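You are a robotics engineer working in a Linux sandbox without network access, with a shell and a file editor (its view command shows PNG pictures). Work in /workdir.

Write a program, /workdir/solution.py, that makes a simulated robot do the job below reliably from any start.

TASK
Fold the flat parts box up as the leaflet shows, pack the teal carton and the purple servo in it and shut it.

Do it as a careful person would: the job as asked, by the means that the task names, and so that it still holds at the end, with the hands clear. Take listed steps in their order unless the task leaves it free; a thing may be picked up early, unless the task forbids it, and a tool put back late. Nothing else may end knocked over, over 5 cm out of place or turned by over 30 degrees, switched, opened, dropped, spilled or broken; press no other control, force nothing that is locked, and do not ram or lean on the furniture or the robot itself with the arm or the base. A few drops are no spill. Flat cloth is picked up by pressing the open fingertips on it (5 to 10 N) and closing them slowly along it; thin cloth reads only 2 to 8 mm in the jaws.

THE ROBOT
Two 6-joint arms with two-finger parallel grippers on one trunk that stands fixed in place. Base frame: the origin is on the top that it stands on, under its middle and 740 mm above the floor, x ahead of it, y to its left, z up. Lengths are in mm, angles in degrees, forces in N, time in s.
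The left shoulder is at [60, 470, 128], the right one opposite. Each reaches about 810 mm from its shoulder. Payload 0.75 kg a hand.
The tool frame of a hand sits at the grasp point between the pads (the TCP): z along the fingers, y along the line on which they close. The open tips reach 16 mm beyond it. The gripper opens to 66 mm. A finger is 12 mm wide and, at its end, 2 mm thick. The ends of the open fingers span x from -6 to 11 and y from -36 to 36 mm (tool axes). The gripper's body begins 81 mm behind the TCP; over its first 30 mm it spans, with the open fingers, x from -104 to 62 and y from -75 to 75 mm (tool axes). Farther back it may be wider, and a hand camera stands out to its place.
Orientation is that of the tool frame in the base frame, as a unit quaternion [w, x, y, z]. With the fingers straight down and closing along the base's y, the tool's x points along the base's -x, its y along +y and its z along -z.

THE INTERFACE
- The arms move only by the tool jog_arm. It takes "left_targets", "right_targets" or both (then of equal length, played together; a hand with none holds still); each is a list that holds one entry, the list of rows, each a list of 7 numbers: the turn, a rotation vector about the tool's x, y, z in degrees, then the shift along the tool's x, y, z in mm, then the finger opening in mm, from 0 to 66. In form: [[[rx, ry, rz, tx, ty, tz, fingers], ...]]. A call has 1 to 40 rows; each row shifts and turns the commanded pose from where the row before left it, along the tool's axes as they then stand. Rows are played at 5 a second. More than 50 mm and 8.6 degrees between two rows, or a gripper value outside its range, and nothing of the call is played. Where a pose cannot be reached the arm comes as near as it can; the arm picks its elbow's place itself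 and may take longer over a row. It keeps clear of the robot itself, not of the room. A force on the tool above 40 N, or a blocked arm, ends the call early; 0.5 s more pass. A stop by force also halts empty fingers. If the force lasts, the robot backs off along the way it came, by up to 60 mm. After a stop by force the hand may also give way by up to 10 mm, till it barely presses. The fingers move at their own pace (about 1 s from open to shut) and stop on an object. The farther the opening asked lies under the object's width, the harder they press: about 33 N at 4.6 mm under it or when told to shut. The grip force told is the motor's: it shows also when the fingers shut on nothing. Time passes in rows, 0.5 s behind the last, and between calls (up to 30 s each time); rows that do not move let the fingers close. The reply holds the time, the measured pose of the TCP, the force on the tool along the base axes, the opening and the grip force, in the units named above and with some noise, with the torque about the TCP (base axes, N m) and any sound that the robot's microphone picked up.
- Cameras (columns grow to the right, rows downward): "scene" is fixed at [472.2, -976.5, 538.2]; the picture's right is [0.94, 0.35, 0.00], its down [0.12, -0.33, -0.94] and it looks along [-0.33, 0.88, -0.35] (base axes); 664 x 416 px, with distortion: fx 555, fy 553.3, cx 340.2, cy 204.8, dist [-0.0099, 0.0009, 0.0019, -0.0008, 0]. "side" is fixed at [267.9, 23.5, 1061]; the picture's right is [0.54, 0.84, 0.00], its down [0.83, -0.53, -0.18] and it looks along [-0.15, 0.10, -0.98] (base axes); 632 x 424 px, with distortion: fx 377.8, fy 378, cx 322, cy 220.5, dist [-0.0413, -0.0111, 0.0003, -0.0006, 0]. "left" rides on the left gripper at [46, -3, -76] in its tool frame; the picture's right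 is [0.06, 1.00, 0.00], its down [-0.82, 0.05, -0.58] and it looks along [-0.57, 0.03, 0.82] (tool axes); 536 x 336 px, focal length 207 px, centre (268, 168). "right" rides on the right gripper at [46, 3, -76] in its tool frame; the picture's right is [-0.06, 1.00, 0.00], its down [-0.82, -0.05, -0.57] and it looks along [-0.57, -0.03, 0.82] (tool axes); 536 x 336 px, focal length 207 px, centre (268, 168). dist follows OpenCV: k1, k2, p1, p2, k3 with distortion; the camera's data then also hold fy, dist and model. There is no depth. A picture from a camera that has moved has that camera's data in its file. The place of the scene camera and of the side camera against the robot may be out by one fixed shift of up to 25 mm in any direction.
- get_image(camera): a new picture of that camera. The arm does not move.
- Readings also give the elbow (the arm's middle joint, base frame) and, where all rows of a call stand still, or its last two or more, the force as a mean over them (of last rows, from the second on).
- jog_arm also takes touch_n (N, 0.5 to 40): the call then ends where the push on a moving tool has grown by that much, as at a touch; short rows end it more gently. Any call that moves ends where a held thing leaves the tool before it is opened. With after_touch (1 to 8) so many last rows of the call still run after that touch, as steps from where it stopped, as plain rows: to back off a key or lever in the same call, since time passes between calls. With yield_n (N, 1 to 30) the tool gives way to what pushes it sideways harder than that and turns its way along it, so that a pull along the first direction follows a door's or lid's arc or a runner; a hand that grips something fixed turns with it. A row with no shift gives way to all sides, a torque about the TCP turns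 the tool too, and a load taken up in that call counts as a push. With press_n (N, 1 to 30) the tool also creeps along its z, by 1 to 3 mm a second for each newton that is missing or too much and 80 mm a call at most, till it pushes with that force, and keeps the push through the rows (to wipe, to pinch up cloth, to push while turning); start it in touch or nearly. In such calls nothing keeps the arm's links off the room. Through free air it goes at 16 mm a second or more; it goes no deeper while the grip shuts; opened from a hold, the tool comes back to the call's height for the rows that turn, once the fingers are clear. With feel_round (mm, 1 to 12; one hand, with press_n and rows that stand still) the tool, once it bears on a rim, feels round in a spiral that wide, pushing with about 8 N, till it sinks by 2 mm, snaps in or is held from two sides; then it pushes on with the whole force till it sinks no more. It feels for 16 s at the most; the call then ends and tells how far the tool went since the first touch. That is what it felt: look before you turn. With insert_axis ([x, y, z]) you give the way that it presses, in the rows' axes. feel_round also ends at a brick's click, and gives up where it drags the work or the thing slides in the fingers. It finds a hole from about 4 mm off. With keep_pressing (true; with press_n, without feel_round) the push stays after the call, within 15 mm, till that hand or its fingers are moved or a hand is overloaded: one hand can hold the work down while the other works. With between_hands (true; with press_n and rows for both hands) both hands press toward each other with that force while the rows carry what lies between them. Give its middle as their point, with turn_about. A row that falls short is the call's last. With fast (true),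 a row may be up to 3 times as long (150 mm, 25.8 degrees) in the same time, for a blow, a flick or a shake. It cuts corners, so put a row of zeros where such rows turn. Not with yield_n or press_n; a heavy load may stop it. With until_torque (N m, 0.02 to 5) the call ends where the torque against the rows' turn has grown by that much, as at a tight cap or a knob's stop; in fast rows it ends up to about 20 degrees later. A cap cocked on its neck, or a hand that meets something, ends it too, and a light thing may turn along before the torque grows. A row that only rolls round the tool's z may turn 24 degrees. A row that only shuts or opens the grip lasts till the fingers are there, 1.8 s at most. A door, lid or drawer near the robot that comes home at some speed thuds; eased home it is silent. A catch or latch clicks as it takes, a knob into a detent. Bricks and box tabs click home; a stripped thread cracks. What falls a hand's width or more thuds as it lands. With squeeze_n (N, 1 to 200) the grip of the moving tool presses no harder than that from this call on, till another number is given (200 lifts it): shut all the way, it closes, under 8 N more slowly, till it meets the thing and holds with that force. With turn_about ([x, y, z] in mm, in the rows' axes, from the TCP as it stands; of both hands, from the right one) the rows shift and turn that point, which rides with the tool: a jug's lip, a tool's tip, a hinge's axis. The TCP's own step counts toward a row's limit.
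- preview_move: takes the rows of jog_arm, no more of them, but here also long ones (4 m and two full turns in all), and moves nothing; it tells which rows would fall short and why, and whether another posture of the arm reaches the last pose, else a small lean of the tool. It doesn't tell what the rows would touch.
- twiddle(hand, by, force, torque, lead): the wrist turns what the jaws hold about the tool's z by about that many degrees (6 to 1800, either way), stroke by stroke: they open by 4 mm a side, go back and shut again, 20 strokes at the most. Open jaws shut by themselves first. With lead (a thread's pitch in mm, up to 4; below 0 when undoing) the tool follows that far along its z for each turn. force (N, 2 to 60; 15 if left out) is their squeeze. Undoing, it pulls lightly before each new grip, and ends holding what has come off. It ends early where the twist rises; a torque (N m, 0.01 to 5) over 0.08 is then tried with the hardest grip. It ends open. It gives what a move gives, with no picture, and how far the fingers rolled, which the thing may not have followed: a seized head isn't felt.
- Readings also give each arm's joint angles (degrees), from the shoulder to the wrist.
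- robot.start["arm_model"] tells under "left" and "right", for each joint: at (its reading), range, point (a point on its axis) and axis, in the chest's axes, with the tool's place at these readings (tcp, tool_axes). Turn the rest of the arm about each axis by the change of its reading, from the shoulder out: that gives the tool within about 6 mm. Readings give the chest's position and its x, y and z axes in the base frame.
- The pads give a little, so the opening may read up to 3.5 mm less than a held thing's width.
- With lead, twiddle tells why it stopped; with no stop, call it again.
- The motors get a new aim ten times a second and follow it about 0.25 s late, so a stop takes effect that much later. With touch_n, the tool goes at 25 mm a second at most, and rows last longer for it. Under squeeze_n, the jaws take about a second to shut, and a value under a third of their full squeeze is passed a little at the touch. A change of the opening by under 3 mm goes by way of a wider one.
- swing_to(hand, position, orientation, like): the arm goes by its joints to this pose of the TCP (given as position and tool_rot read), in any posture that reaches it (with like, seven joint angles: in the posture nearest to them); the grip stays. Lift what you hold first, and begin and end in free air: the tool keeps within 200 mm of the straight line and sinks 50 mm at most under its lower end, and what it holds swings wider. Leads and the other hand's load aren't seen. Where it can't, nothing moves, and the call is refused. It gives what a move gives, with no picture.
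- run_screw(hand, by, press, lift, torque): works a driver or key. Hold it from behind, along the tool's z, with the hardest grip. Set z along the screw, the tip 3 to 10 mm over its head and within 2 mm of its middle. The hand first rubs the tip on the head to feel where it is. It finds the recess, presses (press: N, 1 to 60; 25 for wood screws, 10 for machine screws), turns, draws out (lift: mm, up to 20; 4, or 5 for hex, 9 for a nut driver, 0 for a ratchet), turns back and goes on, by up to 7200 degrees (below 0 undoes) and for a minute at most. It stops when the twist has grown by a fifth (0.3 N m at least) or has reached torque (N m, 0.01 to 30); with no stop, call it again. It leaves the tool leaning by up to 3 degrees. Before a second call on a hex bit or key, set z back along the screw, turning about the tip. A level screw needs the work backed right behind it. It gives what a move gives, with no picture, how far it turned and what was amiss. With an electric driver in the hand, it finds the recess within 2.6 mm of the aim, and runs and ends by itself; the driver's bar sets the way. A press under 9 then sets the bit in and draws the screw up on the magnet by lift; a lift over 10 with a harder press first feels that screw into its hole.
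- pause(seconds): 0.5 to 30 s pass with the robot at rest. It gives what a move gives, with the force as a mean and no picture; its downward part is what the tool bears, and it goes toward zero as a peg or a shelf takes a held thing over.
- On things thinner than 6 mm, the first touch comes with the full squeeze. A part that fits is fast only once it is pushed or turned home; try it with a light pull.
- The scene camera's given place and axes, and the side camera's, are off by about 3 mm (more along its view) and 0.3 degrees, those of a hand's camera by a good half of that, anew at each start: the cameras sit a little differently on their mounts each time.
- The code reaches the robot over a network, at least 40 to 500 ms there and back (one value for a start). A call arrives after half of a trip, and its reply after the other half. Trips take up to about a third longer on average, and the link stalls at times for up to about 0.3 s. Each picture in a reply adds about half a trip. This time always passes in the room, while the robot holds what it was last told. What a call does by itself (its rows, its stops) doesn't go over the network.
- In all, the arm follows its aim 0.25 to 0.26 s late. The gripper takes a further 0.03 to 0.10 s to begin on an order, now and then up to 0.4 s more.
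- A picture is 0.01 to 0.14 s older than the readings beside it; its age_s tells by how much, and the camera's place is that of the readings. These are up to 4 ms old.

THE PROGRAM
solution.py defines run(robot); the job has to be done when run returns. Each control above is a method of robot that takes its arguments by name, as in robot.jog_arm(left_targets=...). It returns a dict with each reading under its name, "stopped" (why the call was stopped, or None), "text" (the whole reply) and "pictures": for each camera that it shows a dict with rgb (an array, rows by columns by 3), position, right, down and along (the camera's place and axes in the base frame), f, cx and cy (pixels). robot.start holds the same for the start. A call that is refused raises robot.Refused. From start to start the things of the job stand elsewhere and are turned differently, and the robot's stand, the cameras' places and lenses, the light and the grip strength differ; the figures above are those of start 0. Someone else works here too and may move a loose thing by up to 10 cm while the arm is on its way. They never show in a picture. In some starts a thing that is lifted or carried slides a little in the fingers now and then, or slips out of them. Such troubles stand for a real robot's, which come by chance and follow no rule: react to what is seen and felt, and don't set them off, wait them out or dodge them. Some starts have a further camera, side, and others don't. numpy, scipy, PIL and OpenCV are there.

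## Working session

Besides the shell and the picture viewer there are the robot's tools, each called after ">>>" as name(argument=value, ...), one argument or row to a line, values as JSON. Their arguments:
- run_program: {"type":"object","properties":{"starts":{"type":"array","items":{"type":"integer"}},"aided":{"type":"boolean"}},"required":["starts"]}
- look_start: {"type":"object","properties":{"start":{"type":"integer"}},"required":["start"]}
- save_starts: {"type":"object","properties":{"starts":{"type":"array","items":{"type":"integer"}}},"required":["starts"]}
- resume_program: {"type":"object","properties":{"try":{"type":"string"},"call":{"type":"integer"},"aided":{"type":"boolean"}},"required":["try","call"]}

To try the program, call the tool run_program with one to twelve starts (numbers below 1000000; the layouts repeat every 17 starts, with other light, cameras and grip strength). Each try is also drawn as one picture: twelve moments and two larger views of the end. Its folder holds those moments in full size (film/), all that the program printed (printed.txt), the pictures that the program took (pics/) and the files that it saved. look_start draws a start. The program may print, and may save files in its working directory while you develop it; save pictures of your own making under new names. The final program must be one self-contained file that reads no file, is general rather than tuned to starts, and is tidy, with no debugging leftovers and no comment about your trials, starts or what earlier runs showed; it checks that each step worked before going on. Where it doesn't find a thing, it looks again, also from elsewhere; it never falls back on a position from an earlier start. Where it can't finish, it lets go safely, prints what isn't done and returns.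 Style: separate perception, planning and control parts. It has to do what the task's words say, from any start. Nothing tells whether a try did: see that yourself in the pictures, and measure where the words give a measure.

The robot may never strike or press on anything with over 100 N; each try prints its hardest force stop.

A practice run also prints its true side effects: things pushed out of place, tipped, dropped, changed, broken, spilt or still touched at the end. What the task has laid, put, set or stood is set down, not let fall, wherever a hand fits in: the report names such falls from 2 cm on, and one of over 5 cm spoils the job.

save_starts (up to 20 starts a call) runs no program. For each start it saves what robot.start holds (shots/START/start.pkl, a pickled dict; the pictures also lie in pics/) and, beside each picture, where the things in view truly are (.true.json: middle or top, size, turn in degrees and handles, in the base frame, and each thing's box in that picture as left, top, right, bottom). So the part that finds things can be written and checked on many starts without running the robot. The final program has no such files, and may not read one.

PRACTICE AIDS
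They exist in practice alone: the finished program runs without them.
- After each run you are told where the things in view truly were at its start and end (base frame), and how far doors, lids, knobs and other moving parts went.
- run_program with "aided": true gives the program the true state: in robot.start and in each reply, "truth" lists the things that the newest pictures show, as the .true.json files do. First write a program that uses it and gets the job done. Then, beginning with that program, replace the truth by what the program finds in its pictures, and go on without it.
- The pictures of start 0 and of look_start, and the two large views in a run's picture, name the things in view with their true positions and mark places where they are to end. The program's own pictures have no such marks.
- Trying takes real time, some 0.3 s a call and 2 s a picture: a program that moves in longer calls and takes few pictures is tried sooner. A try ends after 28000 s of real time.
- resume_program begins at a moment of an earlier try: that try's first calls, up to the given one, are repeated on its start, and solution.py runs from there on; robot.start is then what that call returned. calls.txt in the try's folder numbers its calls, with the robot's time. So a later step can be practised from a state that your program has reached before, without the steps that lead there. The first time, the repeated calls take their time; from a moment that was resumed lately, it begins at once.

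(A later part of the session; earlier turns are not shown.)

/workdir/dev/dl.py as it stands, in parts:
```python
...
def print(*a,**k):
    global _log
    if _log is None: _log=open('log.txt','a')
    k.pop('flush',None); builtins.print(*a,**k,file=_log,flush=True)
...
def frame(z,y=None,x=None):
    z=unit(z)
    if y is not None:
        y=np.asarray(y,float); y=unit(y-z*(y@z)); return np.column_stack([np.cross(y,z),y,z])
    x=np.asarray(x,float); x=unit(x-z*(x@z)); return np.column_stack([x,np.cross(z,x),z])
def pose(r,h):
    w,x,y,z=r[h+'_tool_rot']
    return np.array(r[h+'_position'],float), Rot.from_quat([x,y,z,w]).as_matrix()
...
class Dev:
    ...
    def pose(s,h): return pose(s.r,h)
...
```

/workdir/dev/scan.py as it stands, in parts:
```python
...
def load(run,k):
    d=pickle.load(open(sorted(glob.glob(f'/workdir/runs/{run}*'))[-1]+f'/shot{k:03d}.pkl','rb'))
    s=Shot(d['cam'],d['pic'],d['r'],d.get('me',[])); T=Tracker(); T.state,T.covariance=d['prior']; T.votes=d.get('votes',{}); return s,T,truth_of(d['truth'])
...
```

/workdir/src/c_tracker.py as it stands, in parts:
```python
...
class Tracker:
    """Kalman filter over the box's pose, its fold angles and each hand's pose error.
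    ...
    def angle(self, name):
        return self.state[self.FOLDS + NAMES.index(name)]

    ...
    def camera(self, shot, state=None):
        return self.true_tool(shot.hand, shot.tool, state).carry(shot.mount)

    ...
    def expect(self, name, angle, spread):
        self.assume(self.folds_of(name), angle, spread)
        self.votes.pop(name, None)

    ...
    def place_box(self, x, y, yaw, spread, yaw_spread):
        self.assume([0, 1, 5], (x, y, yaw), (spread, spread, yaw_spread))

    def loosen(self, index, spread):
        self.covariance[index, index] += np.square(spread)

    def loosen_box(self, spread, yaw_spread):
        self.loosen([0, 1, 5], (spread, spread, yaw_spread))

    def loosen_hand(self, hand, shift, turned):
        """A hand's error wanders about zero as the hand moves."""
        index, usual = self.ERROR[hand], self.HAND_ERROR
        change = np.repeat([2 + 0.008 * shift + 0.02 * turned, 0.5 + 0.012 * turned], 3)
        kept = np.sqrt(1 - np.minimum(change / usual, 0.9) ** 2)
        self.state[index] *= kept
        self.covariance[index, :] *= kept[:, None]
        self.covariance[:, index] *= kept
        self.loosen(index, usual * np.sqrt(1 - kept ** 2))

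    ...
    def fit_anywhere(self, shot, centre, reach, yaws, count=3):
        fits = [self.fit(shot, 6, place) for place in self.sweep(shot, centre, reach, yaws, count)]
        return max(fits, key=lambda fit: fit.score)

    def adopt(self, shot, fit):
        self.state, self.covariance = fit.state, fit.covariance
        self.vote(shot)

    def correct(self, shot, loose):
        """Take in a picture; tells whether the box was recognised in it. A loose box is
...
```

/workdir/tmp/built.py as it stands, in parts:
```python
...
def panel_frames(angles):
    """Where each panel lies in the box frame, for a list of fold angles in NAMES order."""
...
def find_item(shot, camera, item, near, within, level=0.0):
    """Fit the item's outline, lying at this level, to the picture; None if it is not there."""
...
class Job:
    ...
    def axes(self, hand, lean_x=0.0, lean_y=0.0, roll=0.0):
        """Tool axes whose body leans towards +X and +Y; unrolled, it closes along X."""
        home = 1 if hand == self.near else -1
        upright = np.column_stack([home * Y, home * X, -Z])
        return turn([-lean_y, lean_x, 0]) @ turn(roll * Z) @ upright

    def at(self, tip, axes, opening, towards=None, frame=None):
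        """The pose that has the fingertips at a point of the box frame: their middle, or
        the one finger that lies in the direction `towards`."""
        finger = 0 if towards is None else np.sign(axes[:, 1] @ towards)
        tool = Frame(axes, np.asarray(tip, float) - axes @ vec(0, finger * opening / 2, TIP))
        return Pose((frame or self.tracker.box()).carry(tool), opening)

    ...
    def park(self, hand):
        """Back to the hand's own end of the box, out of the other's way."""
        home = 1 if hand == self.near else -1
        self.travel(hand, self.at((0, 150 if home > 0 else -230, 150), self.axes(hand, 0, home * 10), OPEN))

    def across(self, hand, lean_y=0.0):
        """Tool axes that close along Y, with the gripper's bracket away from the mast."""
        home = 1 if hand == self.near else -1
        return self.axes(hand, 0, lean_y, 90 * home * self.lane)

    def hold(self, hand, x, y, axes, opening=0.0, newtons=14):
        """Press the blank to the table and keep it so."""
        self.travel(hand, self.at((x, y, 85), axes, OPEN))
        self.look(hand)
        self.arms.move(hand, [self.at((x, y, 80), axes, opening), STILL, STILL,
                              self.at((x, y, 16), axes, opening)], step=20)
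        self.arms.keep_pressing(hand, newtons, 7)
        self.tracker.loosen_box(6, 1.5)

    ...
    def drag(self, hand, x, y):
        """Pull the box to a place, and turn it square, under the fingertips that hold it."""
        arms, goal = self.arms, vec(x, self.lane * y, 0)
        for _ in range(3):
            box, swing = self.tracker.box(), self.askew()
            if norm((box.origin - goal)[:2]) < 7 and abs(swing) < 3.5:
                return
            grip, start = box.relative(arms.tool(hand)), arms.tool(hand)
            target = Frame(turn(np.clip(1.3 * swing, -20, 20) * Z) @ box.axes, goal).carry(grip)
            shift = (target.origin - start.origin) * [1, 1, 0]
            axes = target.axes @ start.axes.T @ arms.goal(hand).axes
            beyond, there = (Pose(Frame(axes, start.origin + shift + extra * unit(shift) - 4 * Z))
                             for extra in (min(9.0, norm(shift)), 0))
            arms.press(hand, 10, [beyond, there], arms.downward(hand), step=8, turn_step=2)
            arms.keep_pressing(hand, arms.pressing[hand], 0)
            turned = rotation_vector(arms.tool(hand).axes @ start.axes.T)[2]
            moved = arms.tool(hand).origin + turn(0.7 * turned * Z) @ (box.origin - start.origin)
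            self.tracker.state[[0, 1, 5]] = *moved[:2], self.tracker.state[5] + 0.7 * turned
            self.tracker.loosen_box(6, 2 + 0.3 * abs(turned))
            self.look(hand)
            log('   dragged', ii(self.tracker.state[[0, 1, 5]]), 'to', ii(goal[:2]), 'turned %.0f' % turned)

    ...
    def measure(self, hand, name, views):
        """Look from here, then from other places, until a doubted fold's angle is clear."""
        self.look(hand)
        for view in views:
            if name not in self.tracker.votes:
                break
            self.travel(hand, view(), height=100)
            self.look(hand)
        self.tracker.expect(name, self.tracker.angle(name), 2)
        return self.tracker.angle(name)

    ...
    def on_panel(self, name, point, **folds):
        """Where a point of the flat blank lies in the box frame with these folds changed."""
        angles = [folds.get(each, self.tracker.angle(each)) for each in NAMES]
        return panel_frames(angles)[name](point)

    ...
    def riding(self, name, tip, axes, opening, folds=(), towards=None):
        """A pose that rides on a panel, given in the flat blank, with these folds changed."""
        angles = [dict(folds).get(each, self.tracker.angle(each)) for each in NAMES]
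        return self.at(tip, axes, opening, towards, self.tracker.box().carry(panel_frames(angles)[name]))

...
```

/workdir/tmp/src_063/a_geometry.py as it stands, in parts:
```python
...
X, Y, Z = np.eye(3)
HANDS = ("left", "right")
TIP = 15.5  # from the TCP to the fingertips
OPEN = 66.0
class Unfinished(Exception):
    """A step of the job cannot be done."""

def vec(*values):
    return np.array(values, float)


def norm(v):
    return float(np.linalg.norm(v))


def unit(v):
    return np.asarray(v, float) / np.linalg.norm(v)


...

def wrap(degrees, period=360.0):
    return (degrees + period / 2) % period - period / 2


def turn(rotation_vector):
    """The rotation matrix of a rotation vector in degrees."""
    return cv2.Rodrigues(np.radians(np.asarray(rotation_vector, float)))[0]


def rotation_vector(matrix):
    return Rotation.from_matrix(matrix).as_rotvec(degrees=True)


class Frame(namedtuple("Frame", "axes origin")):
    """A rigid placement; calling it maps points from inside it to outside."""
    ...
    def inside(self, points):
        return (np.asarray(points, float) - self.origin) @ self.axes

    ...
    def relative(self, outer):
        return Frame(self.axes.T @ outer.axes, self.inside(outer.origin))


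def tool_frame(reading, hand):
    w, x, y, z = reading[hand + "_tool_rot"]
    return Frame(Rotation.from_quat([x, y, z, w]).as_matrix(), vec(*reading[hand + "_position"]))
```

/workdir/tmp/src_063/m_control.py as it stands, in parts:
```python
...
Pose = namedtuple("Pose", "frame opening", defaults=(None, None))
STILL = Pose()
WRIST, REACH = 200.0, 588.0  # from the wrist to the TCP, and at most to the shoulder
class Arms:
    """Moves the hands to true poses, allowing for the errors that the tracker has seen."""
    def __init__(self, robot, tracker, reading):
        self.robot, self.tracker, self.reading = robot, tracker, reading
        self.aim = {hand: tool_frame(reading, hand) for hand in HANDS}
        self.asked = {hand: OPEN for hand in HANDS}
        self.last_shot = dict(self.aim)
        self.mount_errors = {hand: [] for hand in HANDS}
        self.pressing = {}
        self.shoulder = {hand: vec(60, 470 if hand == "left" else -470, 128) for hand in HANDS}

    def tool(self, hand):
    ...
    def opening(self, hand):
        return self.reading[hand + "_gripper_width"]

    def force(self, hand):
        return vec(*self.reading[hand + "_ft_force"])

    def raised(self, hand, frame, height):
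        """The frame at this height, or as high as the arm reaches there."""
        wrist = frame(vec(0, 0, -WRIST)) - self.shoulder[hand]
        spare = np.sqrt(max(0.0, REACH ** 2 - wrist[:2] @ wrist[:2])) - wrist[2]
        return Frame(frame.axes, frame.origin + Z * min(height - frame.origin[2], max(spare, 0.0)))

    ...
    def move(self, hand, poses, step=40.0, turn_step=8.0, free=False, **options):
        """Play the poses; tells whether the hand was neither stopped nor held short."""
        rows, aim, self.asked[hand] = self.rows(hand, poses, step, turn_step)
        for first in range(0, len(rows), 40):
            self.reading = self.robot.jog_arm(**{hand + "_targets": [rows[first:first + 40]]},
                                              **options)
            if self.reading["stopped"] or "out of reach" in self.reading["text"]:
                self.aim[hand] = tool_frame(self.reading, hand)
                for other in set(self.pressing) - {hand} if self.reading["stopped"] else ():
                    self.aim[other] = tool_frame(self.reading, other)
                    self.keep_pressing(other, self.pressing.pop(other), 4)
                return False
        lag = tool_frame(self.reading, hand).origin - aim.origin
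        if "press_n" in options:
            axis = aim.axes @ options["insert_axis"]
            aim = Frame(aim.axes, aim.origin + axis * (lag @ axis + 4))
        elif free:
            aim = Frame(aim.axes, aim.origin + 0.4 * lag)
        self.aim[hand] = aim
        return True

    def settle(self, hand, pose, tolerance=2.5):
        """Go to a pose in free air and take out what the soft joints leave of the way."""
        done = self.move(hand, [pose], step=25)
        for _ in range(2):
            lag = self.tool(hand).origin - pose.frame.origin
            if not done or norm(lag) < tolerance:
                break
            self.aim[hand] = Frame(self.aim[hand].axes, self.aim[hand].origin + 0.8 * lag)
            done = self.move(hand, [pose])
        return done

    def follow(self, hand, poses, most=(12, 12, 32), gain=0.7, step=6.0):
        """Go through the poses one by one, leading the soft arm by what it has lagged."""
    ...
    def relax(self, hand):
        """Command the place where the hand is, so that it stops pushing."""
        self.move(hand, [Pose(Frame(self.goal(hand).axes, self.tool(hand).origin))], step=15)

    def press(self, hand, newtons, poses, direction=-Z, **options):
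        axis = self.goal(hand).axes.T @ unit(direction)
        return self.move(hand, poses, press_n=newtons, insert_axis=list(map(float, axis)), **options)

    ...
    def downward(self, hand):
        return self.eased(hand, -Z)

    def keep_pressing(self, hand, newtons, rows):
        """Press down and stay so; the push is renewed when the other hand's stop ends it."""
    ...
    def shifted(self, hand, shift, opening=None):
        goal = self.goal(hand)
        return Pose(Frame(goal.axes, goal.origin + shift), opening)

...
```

View /workdir/tmp/m.png

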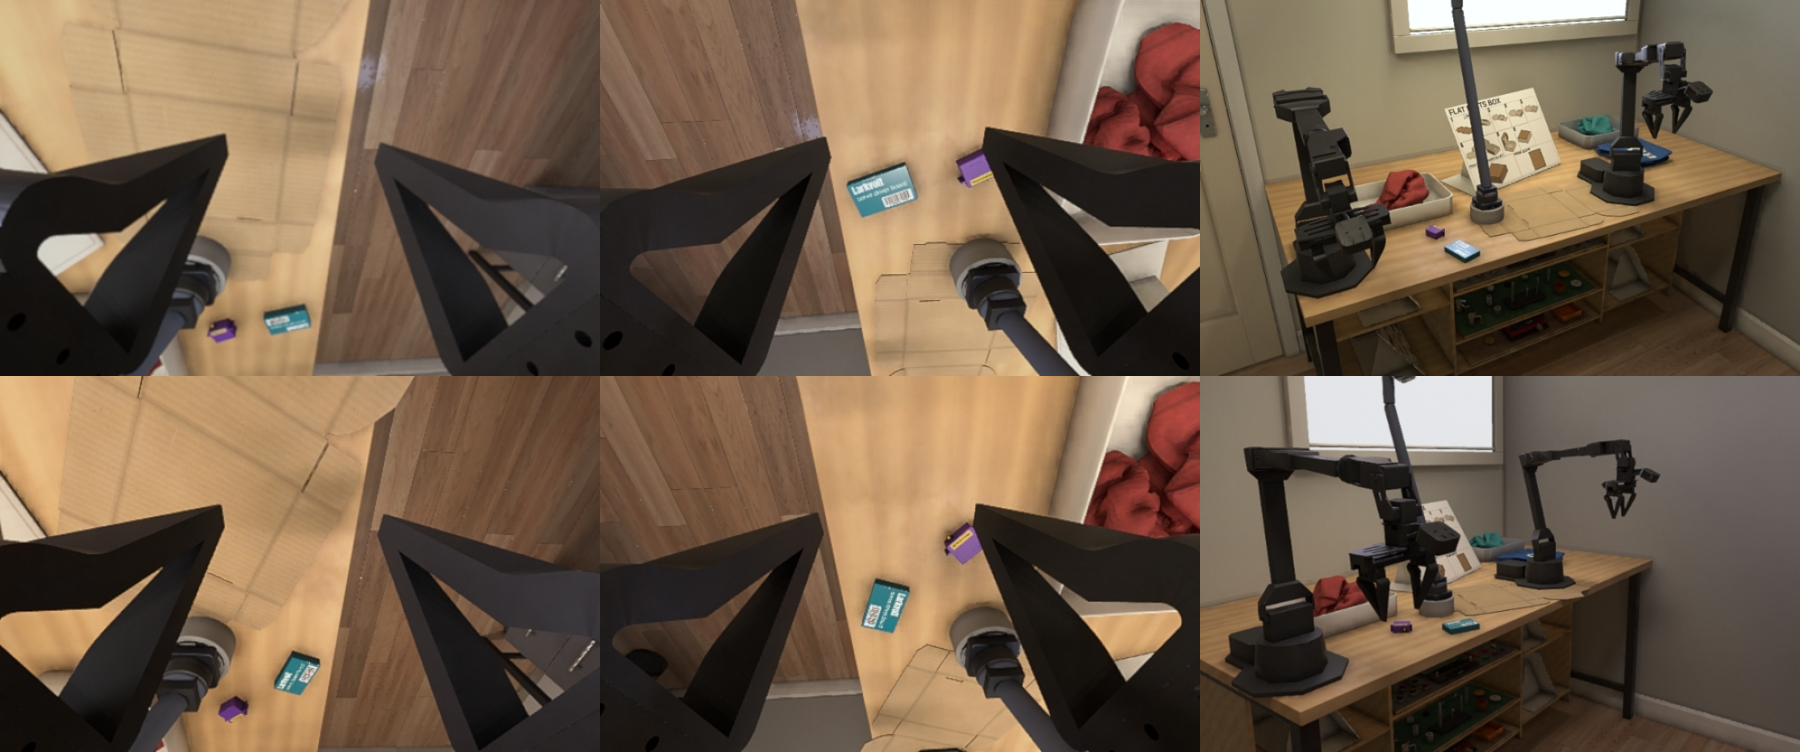

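```bash
cd /workdir; python3 - <<'E'
p='src/m_control.py'; s=open(p).read()
def rep(a,b):
    global s
    assert s.count(a)==1,(s.count(a),a)
    s=s.replace(a,b)
rep('''        self.shoulder = {hand: vec(60, 470 if hand == "left" else -470, 128) for hand in HANDS}
''','''        self.clicks = 0
        self.shoulder = {hand: vec(*robot.start["arm_model"][hand]["point"][1]) + reading["chest position"]
                         for hand in HANDS}
''')
rep('''    def raised(self''','''    def roll(self, hand, frame):
        """How far the wrist is rolled from its middle, where the camera faces the shoulder."""
        home = self.shoulder[hand] - frame(vec(0, 0, -WRIST))
        return wrap(heading(frame.axes[:, 0]) - heading(home))

    def raised(self''')
rep('''            if self.reading["stopped"] or "out''','''            self.clicks += str(self.reading.get("heard")).count("click")
            if self.reading["stopped"] or "out''')
rep('''    def settle(self''','''    def is_near(self, hand, frame, distance=25.0):
        offset = frame.relative(self.tool(hand))
        return norm(offset.origin) < distance and norm(rotation_vector(offset.axes)) < 12

    def travel(self, hand, pose, height=130.0):
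        """Up, across and down to a pose, rolling the wrist the way that it has room for."""
        there = pose.frame
        for _ in range(2):
            here, top = self.goal(hand), max(height, there.origin[2])
            path = [Pose(self.raised(hand, here, top))] if here.origin[2] < top - 5 else []
            rolled = self.roll(hand, there) - self.roll(hand, here)
            if abs(rolled) > 130:
                halfway = Frame(turn(rolled / 2 * Z) @ here.axes, (here.origin + there.origin) / 2)
                path.append(Pose(self.raised(hand, halfway, top)))
            path += [Pose(self.raised(hand, there, top), pose.opening), pose, STILL]
            if self.move(hand, path, step=48, free=True) or self.is_near(hand, there, 15):
                return
        raise Snag(f"the {hand} hand could not get to its place")

    def lift(self, hand, height=130.0, opening=None):
        self.pressing.pop(hand, None)
        here = self.goal(hand)
        rise = max(0.0, self.raised(hand, here, height).origin[2] - here.origin[2])
        self.move(hand, [self.shifted(hand, Z * min(rise, 20)), self.shifted(hand, Z * rise, opening)],
                  step=25, free=True)

    def settle(self''')
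rep('''            done = self.move(hand, [pose])
        return done
''','''            done = self.move(hand, [pose])
        if not done and not self.is_near(hand, pose.frame, 10):
            raise Snag(f"the {hand} hand was held up on its way")
''')
open(p,'w').write(s)
p='src/a_geometry.py'; s=open(p).read()
rep('''

def vec(''','''

class Snag(Unfinished):
    """One attempt at a step went wrong; another may do."""


def vec(''')
rep('''def wrap(''','''def heading(v):
    return float(np.degrees(np.arctan2(v[1], v[0])))


def wrap(''')
rep('''def tool_frame(''','''BASE = Frame(np.eye(3), np.zeros(3))


def tool_frame(''')
open(p,'w').write(s)
E
rm src/p_plan.py
cat > src/p_plan.py <<'E'


# ======================================================================================
# Planning
# ======================================================================================


class Bench:
    """Poses and moves that all steps share. The near hand is on the lid's side of the box,
    the far hand on the side of the front wall."""

    def __init__(self, robot, reading):
        self.tracker = Tracker()
        self.arms = Arms(robot, self.tracker, reading)
        self.near, self.far = HANDS
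        self.lane = 1.0  # the sign of y on the near hand's half of the table
        self.sightings = {}
        self.carried = None

    # ---- poses in the box frame

    def axes(self, hand, lean_x=0.0, lean_y=0.0, roll=0.0):
        """Tool axes whose body leans towards +X and +Y; unrolled, it closes along X."""
        home = 1 if hand == self.near else -1
        upright = np.column_stack([home * Y, home * X, -Z])
        return turn([-lean_y, lean_x, 0]) @ turn(roll * Z) @ upright

    def across(self, hand, lean_y=0.0):
        """Tool axes that close along Y, with the gripper's bracket away from the mast."""
        home = 1 if hand == self.near else -1
        return self.axes(hand, 0, lean_y, 90 * home * self.lane)

    def at(self, tip, axes, opening, towards=None, frame=None):
        """The pose that has the fingertips at a point of the box frame: their middle, or
        the one finger that lies in the direction `towards`."""
        finger = 0 if towards is None else np.sign(axes[:, 1] @ towards)
        tool = Frame(axes, np.asarray(tip, float) - axes @ vec(0, finger * opening / 2, TIP))
        return Pose((frame or self.tracker.box()).carry(tool), opening)

    def view(self, hand, x, y, z=100, lean_y=0.0):
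        return lambda: self.at((x, y, z), self.axes(hand, 0, lean_y), OPEN)

    def on_panel(self, name, point, **folds):
        """Where a point of the flat blank lies in the box frame with these folds changed."""
        angles = [folds.get(each, self.tracker.angle(each)) for each in NAMES]
        return panel_frames(angles)[name](point)

    def riding(self, name, tip, axes, opening, folds):
        """A pose that rides on a panel, given in the flat blank, with these folds changed."""
        angles = [folds.get(each, self.tracker.angle(each)) for each in NAMES]
        return self.at(tip, axes, opening, frame=self.tracker.box().carry(panel_frames(angles)[name]))

    def tip(self, hand, towards=None):
        tool = self.tracker.box().relative(self.arms.tool(hand))
        finger = 0 if towards is None else np.sign(tool.axes[:, 1] @ towards)
        return tool(vec(0, finger * self.arms.opening(hand) / 2, TIP))

    def station(self, x, y, skew=0.0):
        """A place for the box, with its lid towards the near arm; skew turns the front
        away from the mast."""
        return Frame(turn((90 + self.lane * (skew - 90)) * Z), vec(x, self.lane * y, 0))

    def askew(self, station):
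        return wrap(heading(station.axes[:, 0]) - self.tracker.state[5])

    def overview(self, hand, x=130, y=250, z=195):
        """A pose that looks down on the hand's own half of the table."""
        side = 1 if hand == "left" else -1
        axes = turn(side * 8 * X) @ np.column_stack([side * Y, side * X, -Z])
        return self.at((x, side * y, z), axes, OPEN, frame=BASE)

    # ---- looking

    def look(self, hand):
        return self.tracker.correct(self.arms.shot(hand), loose=not self.arms.pressing)

    def look_again(self, hand):
        """The box was not recognised: look from higher up and farther back."""
        back = self.tracker.box().axes @ (Y if hand == self.near else -Y)
        for _ in range(3):
            goal = self.arms.goal(hand)
            higher = self.arms.raised(hand, goal, goal.origin[2] + 45)
            self.arms.move(hand, [Pose(higher), Pose(Frame(goal.axes, higher.origin + 25 * back), OPEN), STILL],
                           free=True)
            self.tracker.loosen_folds(4)
            if self.tracker.correct(self.arms.shot(hand), loose=True):
                return
        raise Snag("the box is not to be seen")

    def hover(self, hand, pose, height=130.0):
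        """Go to a pose that depends on where the box is, until a look from there agrees."""
        lost = False
        for _ in range(4):
            aimed = pose()
            self.arms.travel(hand, aimed, height)
            if not self.look(hand) and not lost:
                lost = True
                self.look_again(hand)
            elif norm(pose().frame.origin - aimed.frame.origin) < 30:
                return
        raise Snag("the box does not stay in one place")

    def measure(self, hand, name, views=()):
        """Look from here, then from other places, until a doubted fold's angle is clear."""
        self.look(hand)
        for view in views:
            if name not in self.tracker.votes:
                break
            self.arms.travel(hand, view(), height=100)
            self.look(hand)
        self.tracker.expect(name, self.tracker.angle(name), 4 if name in self.tracker.votes else 2)
        return self.tracker.angle(name)

    def insist(self, hand, failure, step, *arguments, attempts=3, height=130.0):
        """Repeat a step, which is told the attempt's number, until it reports success."""
        for attempt in range(attempts):
            try:
                if step(*arguments, attempt):
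                    return
            except Snag as snag:
                log('  SNAG', snag)
                failure_now = f"{failure}: {snag}"
                if attempt == attempts - 1:
                    raise Unfinished(failure_now) from snag
                self.arms.lift(hand, height, OPEN)
                self.tracker.loosen_box(8, 2)
        raise Unfinished(failure)

    # ---- holding and moving the blank

    def park(self, hand):
        """Back to the hand's own end of the box, out of the other's way."""
        home = 1 if hand == self.near else -1
        self.arms.travel(hand, self.view(hand, 0, 150 if home > 0 else -230, 150, home * 10)())

    def hold(self, hand, x, y, axes, opening, newtons):
        """Press the blank to the table and keep it so."""
        self.hover(hand, lambda: self.at((x, y, 85), axes, OPEN))
        self.arms.move(hand, [self.at((x, y, 80), axes, opening), STILL, STILL,
                              self.at((x, y, 16), axes, opening)], step=20)
        self.arms.keep_pressing(hand, newtons, 7)
        self.tracker.loosen_box(6, 1.5)

    def let_go(self, hand):
        self.arms.lift(hand)
        self.tracker.loosen_box(10, 2)

    def drag(self, hand, station):
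        """Pull the box to a station under the fingertips that hold it."""
        arms = self.arms
        for _ in range(4):
            box, swing = self.tracker.box(), self.askew(station)
            if norm((box.origin - station.origin)[:2]) < 8 and abs(swing) < 3.5:
                return
            grip, start = box.relative(arms.tool(hand)), arms.tool(hand)
            target = Frame(turn(np.clip(1.3 * swing, -20, 20) * Z) @ box.axes, station.origin).carry(grip)
            shift = (target.origin - start.origin) * [1, 1, 0]
            axes = target.axes @ start.axes.T @ arms.goal(hand).axes
            beyond, there = (Pose(Frame(axes, start.origin + shift + extra * unit(shift) - 4 * Z))
                             for extra in (min(9.0, norm(shift)), 0))
            arms.press(hand, 10, [beyond, there], arms.downward(hand), step=8, turn_step=2)
            arms.keep_pressing(hand, arms.pressing[hand], 0)
            turned = rotation_vector(arms.tool(hand).axes @ start.axes.T)[2]
            moved = arms.tool(hand).origin + turn(0.7 * turned * Z) @ (box.origin - start.origin)
            self.tracker.state[[0, 1, 5]] = *moved[:2], self.tracker.state[5] + 0.7 * turned
            self.tracker.loosen_box(6, 2 + 0.3 * abs(turned))
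            self.look(hand)
            log('   dragged', ii(self.tracker.state[[0, 1, 5]]), 'to', ii(station.origin[:2]), 'turned %.0f' % turned)

    def slide_box(self, station):
        """Bring the blank to a station from afar, under the near hand's open fingertips."""
        hand, arms = self.near, self.arms
        for attempt in range(5):
            self.hover(hand, self.view(hand, 0, 40), height=100)
            box, swing = self.tracker.box(), self.askew(station)
            if norm((box.origin - station.origin)[:2]) < 8 + 2 * attempt and abs(swing) < 3 + attempt / 2:
                return
            arms.settle(hand, self.view(hand, 0, 40, 12)(), tolerance=4)
            start = arms.goal(hand)
            target = Frame(turn(np.clip(2 * swing, -6, 6) * Z) @ station.axes, station.origin).carry(box.relative(start))
            shift = target.origin - start.origin
            target = Frame(target.axes, target.origin + shift * min(1.0, 9 / max(norm(shift), 1)))
            arms.press(hand, 8, [STILL] * 5 + [Pose(target)], step=8, turn_step=2)
            arms.aim[hand] = Frame(arms.aim[hand].axes, tool_frame(arms.reading, hand).origin)
            self.tracker.place_box(*station.origin[:2], heading(station.axes[:, 0]) - swing * 0.3,
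                                   8, 2 + abs(swing) * 0.3)
            arms.lift(hand, 100)
        raise Snag("the blank does not slide to the work place")


class Packer(Bench):
    """Finding the things, and moving the two items with the far hand."""

    def survey(self):
        """Find the blank; the half of the table that it lies on gives each hand its part."""
        tracker = self.tracker
        for view in ((130, 250, 195), (90, 300, 230), (190, 200, 230)):
            for hand in sorted(HANDS, key=lambda each: abs(self.arms.tool(each).origin[1])):
                self.arms.travel(hand, self.overview(hand, *view))
            shots, fits = {hand: self.arms.shot(hand) for hand in HANDS}, {}
            for hand, side in zip(HANDS, (1, -1)):
                yaws = 90 - side * 90 + np.arange(-56, 57, 4)
                fits[hand] = tracker.fit_anywhere(shots[hand], vec(110, side * 190, 0), 161, yaws)
            self.near, self.far = sorted(HANDS, key=lambda each: -fits[each].score)
            log('  survey', [(h, ii(f.state[[0, 1, 5]]), ii(f[:2])) for h, f in fits.items()])
            if fits[self.near].score > 25:
                break
        else:
            raise Unfinished("the flat box is not to be seen")
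        self.lane = 1.0 if self.near == "left" else -1.0
        tracker.adopt(shots[self.near], fits[self.near])
        for item in (CARTON, SERVO):
            if not any(self.spot(shots[hand], item) for hand in (self.far, self.near)):
                self.seek(item)

    def spot(self, shot, item, level=0.0):
        """Note where a picture shows the item; tells whether it does."""
        found = find_item(shot, self.tracker.camera(shot), item, vec(100, -self.lane * 130, 0), 300, level)
        log('  spot', item.name, found and (ii([*found.place[:2], found.yaw]), round(found.quality, 2)), true_item(shot, item))
        if found:
            self.sightings[item.name] = found
        return bool(found)

    def seek(self, item):
        """Look for the item from several places."""
        for view in ((130, 250, 170), (60, 270, 170), (170, 150, 170), (110, 330, 170), (200, 60, 170)):
            self.arms.travel(self.far, self.overview(self.far, *view), height=150)
            if self.spot(self.arms.shot(self.far), item):
                return
        raise Unfinished(f"the {item.name} is not to be seen")

    def grips(self, item):
        """Ways to take the item, as turns from its own yaw, the roomiest first."""
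        def awkwardness(way):
            tool = self.grip(item, way, 3).frame
            corners = tool([(-104, 0, -96), (62, 0, -96), (0, 75, -96), (0, -75, -96)])
            room = np.linalg.norm(corners[:, :2], axis=1).min()
            rolled = abs(self.arms.roll(self.far, tool))
            return rolled / 4 + 3 * max(0, rolled - 150) + 3 * max(0, 70 - room) + (60 if way % 180 else 0)

        return sorted(range(0, 360, 180 if item is CARTON else 90), key=awkwardness)

    def grip(self, item, way, height):
        """The open hand over the item; close to the mast it leans away from that."""
        place, yaw, _ = self.sightings[item.name]
        level = turn((yaw + way) * Z)
        lean = unit(place * [1, 1, 0]) @ level * np.interp(norm(place[:2]), (110, 180), (16, 0))
        axes = level @ turn([-np.clip(lean[1], -5, 5), lean[0], 0]) @ np.column_stack([X, -Y, -Z])
        return self.at(place + Z * height, axes, OPEN, frame=BASE)

    def line_up(self, item, attempt):
        """Bring the open fingers right over the item, looking again at each step."""
        hand, arms, height, last = self.far, self.arms, 80, None
        for _ in range(7):
            ways = self.grips(item)
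            way = ways[attempt // 2 % len(ways)]
            if last is not None and height < 50:
                way = min(ways, key=lambda each: abs(wrap(self.sightings[item.name].yaw + each - last)))
            aimed, last = self.grip(item, way, height), self.sightings[item.name].yaw + way
            if height > 50:
                arms.travel(hand, aimed, height=115)
            else:
                arms.settle(hand, aimed)
            if not self.spot(arms.shot(hand), item):
                self.seek(item)
                height = 80
                continue
            way = min(ways, key=lambda each: abs(wrap(self.sightings[item.name].yaw + each - last)))
            miss = arms.tool(hand).relative(self.grip(item, way, height).frame)
            off, turned = norm(miss.origin[:2]), norm(rotation_vector(miss.axes))
            if height < 50 and abs(miss.origin[1]) < 4 and off < 8 and turned < 7:
                return way
            height = 34 if off < 40 and turned < 40 else 80
        raise Snag(f"the hand does not line up with the {item.name}")

    def pick_up(self, item, attempt):
        """Take the item; gives the tool's place in the item's frame."""
        hand, arms = self.far, self.arms
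        way = self.line_up(item, attempt)
        arms.move(hand, [self.grip(item, way, 10)], step=10)
        arms.press(hand, 3, [STILL] * 8)
        table = arms.tool(hand)(Z * TIP)[2]
        log('  touch', round(table))
        if table > 14:
            raise Snag(f"a finger came down on the {item.name}")
        arms.move(hand, [arms.shifted(hand, Z * 3), Pose(None, 0), STILL])
        if not self.has_hold():
            raise Snag(f"the fingers missed the {item.name}")
        self.carried = item
        place, yaw, _ = self.sightings[item.name]
        lying = Frame(turn((yaw + way) * Z), place)
        held = lying.relative(arms.tool(hand))
        return Frame(held.axes, held.origin - vec(0, held(Z * TIP)[1], held(Z * TIP)[2] - 3))

    def has_hold(self):
        return 12 < self.arms.opening(self.far) < 60

    def carry(self, poses):
        self.arms.move(self.far, poses + [STILL], step=22, turn_step=7)
        if not self.has_hold():
            name, self.carried = self.carried.name, None
            raise Snag(f"the {name} slipped out of the fingers")

    def carry_to(self, held, place, height):
        """Take what is held to this height over a place, rising on the way."""
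        hand, arms = self.far, self.arms
        here, there = arms.goal(hand), Frame(place.axes, place.origin + Z * height).carry(held)
        rolled = arms.roll(hand, there) - arms.roll(hand, here)
        halfway = (here.origin + there.origin) / 2 * [1, 1, 0] + Z * there.origin[2]
        up = there.origin[2] - here.origin[2] if self.is_by_tray(here.origin) else min(height, 36)
        self.carry([arms.shifted(hand, Z * up), Pose(Frame(turn(rolled / 2 * Z) @ here.axes, halfway)), Pose(there)])

    def is_by_tray(self, point):
        return self.tracker.angle("front") > 45 and self.tracker.box().inside(point)[1] > -230

    def set_down(self):
        """Lower what is held until it bears, then let it go."""
        hand, arms = self.far, self.arms
        for _ in range(3):
            before = arms.tool(hand).origin[2]
            arms.press(hand, 4, [STILL] * 6, arms.downward(hand))
            if before - arms.tool(hand).origin[2] < 2.5:
                break
        log('  set down', ii(arms.tool(hand)(Z * TIP)), ii(arms.force(hand)))
        arms.relax(hand)
        arms.move(hand, [Pose(None, arms.opening(hand) + 16), STILL, arms.shifted(hand, Z * 30)], step=10)
        self.carried = None
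        arms.lift(hand, 115, OPEN)

    def is_in_the_way(self, item):
        return -self.lane * self.sightings[item.name].place[1] < 140

    def free_place(self, item):
        """A bare spot between the mast and the far arm, away from the other item."""
        own = self.sightings[item.name].place
        other = self.sightings[(SERVO if item is CARTON else CARTON).name].place
        places = [vec(x, -self.lane * y, 0) for x in range(30, 121, 15) for y in range(175, 311, 15)]
        return min(places, key=lambda place: norm(place - own) + 0.7 * abs(place[0] - 90)
                   + 10 * max(0, 115 - norm(place - other)))

    def put_aside(self, item, attempt):
        hand, arms = self.far, self.arms
        arms.travel(hand, self.grip(item, self.grips(item)[attempt // 2 % 2], 80), height=115)
        if not self.spot(arms.shot(hand), item):
            self.seek(item)
        if self.is_in_the_way(item):
            held = self.pick_up(item, attempt)
            place = Frame(self.station(0, 0).axes @ turn(-90 * Z), self.free_place(item))
            self.carry_to(held, place, 36)
            self.carry([Pose(Frame(place.axes, place.origin + Z * 9).carry(held))])
            self.set_down()
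            if not self.spot(arms.shot(hand), item):
                self.seek(item)
        return not self.is_in_the_way(item)

    def clear_work_place(self):
        for item in sorted((CARTON, SERVO), key=lambda each: -abs(self.sightings[each.name].place[1])):
            if -self.lane * self.sightings[item.name].place[1] < 175:
                self.insist(self.far, f"the {item.name} could not be put aside", self.put_aside, item, attempts=5)
        self.arms.travel(self.far, self.overview(self.far, 190, 250, 170))

    def is_packed(self, item):
        x, y, _ = self.tracker.box().inside(self.sightings[item.name].place)
        return abs(x) < 80 and abs(y) < 72

    def look_into_tray(self, item):
        shot = self.arms.shot(self.far)
        self.tracker.correct(shot, loose=True)
        return self.spot(shot, item, BOARD) and self.is_packed(item)

    def pack_item(self, item, x, attempt):
        hand, arms = self.far, self.arms
        if attempt:
            arms.travel(hand, self.at((0, -10, 110), self.across(hand), OPEN))
            if self.look_into_tray(item):
                return True
            self.seek(item)
        held = self.pick_up(item, attempt)

        def place():
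            return self.tracker.box().carry(Frame(self.across(hand) @ np.diag([1, -1, -1]), vec(x, -6, BOARD)))

        def over(height):
            return Pose(Frame(place().axes, place().origin + Z * height).carry(held))

        self.carry_to(held, place(), 76)
        for _ in range(3):
            aimed = place().origin
            self.look(hand)
            if norm(place().origin - aimed) < 30:
                break
            self.carry([over(76)])
        arms.settle(hand, over(70), tolerance=4)
        self.carry([over(10)])
        self.set_down()
        return self.look_into_tray(item)

    def pack(self):
        self.let_go(self.far)
        self.look(self.far)
        for item, x in ((CARTON, -32), (SERVO, 47)):
            self.insist(self.far, f"the {item.name} is not packed", self.pack_item, item, self.lane * x, attempts=6)
        self.tracker.covered.append("floor")
E
python3 - <<'E'
p='/workdir/src/p_plan.py'; s=open(p).read()
s=s.replace('''        self.tracker.covered.append("floor")\n''','')
s=s.replace('''                failure_now = f"{failure}: {snag}"
                if attempt == attempts - 1:
                    raise Unfinished(failure_now) from snag
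''','''                if attempt == attempts - 1:
                    raise Unfinished(f"{failure}: {snag}") from snag
                if self.carried:
                    self.set_down()
''')
s=s.replace('''    def insist(self''','''    def set_down(self):
        raise NotImplementedError

    def insist(self''') if False else s
open(p,'w').write(s)
p='/workdir/src/c_tracker.py'; s=open(p).read()
s=s.replace('''    def loosen_hand(self''','''    def loosen_folds(self, spread):
        folded = self.FOLDS + np.flatnonzero(np.abs(self.state[self.FOLDS:]) > 10)
        self.loosen(folded, spread)

    def loosen_hand(self''')
open(p,'w').write(s)
E
python3 - <<'E'
import json,glob
for i in range(17):
    T={}
    for f in glob.glob(f'/workdir/shots/{i}/pics/*.true.json'):
        d=json.load(open(f)); d=d if isinstance(d,list) else d.get('things',d)
        for t in d: T[t['name']]=t
    print(i,*[(T[n]['centre'][:2],T[n]['yaw']) for n in('flat parts box','teal carton','purple servo') if n in T])
E
```

```text
0 ([28.0, 209.0], -16.0) ([113.0, -177.0], -47.0) ([115.0, -29.0], -61.0)
1 ([151.0, -194.0], 153.0) ([103.0, 222.0], -6.0) ([8.0, 257.0], 93.0)
2 ([117.0, -204.0], 173.0) ([10.0, 172.0], -75.0) ([141.0, 80.0], -123.0)
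3 ([133.0, -195.0], 160.0) ([143.0, 92.0], -37.0) ([19.0, 197.0], 6.0)
4 ([182.0, -202.0], -176.0) ([59.0, 181.0], -84.0) ([138.0, 244.0], -82.0)
5 ([15.0, 208.0], 12.0) ([134.0, -162.0], 127.0) ([20.0, -163.0], 43.0)
6 ([23.0, 208.0], -26.0) ([152.0, -66.0], 69.0) ([41.0, -166.0], -139.0)
7 ([85.0, -233.0], 165.0) ([14.0, 109.0], -81.0) ([157.0, 244.0], -11.0)
8 ([158.0, -139.0], 165.0) ([0.0, 168.0], 103.0) ([161.0, 150.0], -47.0)
9 ([96.0, -182.0], 155.0) ([53.0, 169.0], -158.0) ([104.0, 89.0], 180.0)
10 ([100.0, -156.0], -177.0) ([80.0, 209.0], -31.0) ([123.0, 84.0], -149.0)
11 ([43.0, -183.0], 154.0) ([48.0, 259.0], -149.0) ([77.0, 79.0], 63.0)
12 ([150.0, -128.0], 172.0) ([18.0, 239.0], 15.0) ([119.0, 213.0], -28.0)
13 ([115.0, -226.0], 172.0) ([33.0, 198.0], 1.0) ([134.0, 230.0], -148.0)
14 ([39.0, 161.0], -5.0) ([147.0, -150.0], -164.0) ([22.0, -170.0], 24.0)
15 ([136.0, -226.0], 178.0) ([132.0, 76.0], 170.0) ([107.0, 202.0], 166.0)
16 ([117.0, -163.0], -179.0) ([145.0, 144.0], -62.0) ([2.0, 213.0], 125.0)
```

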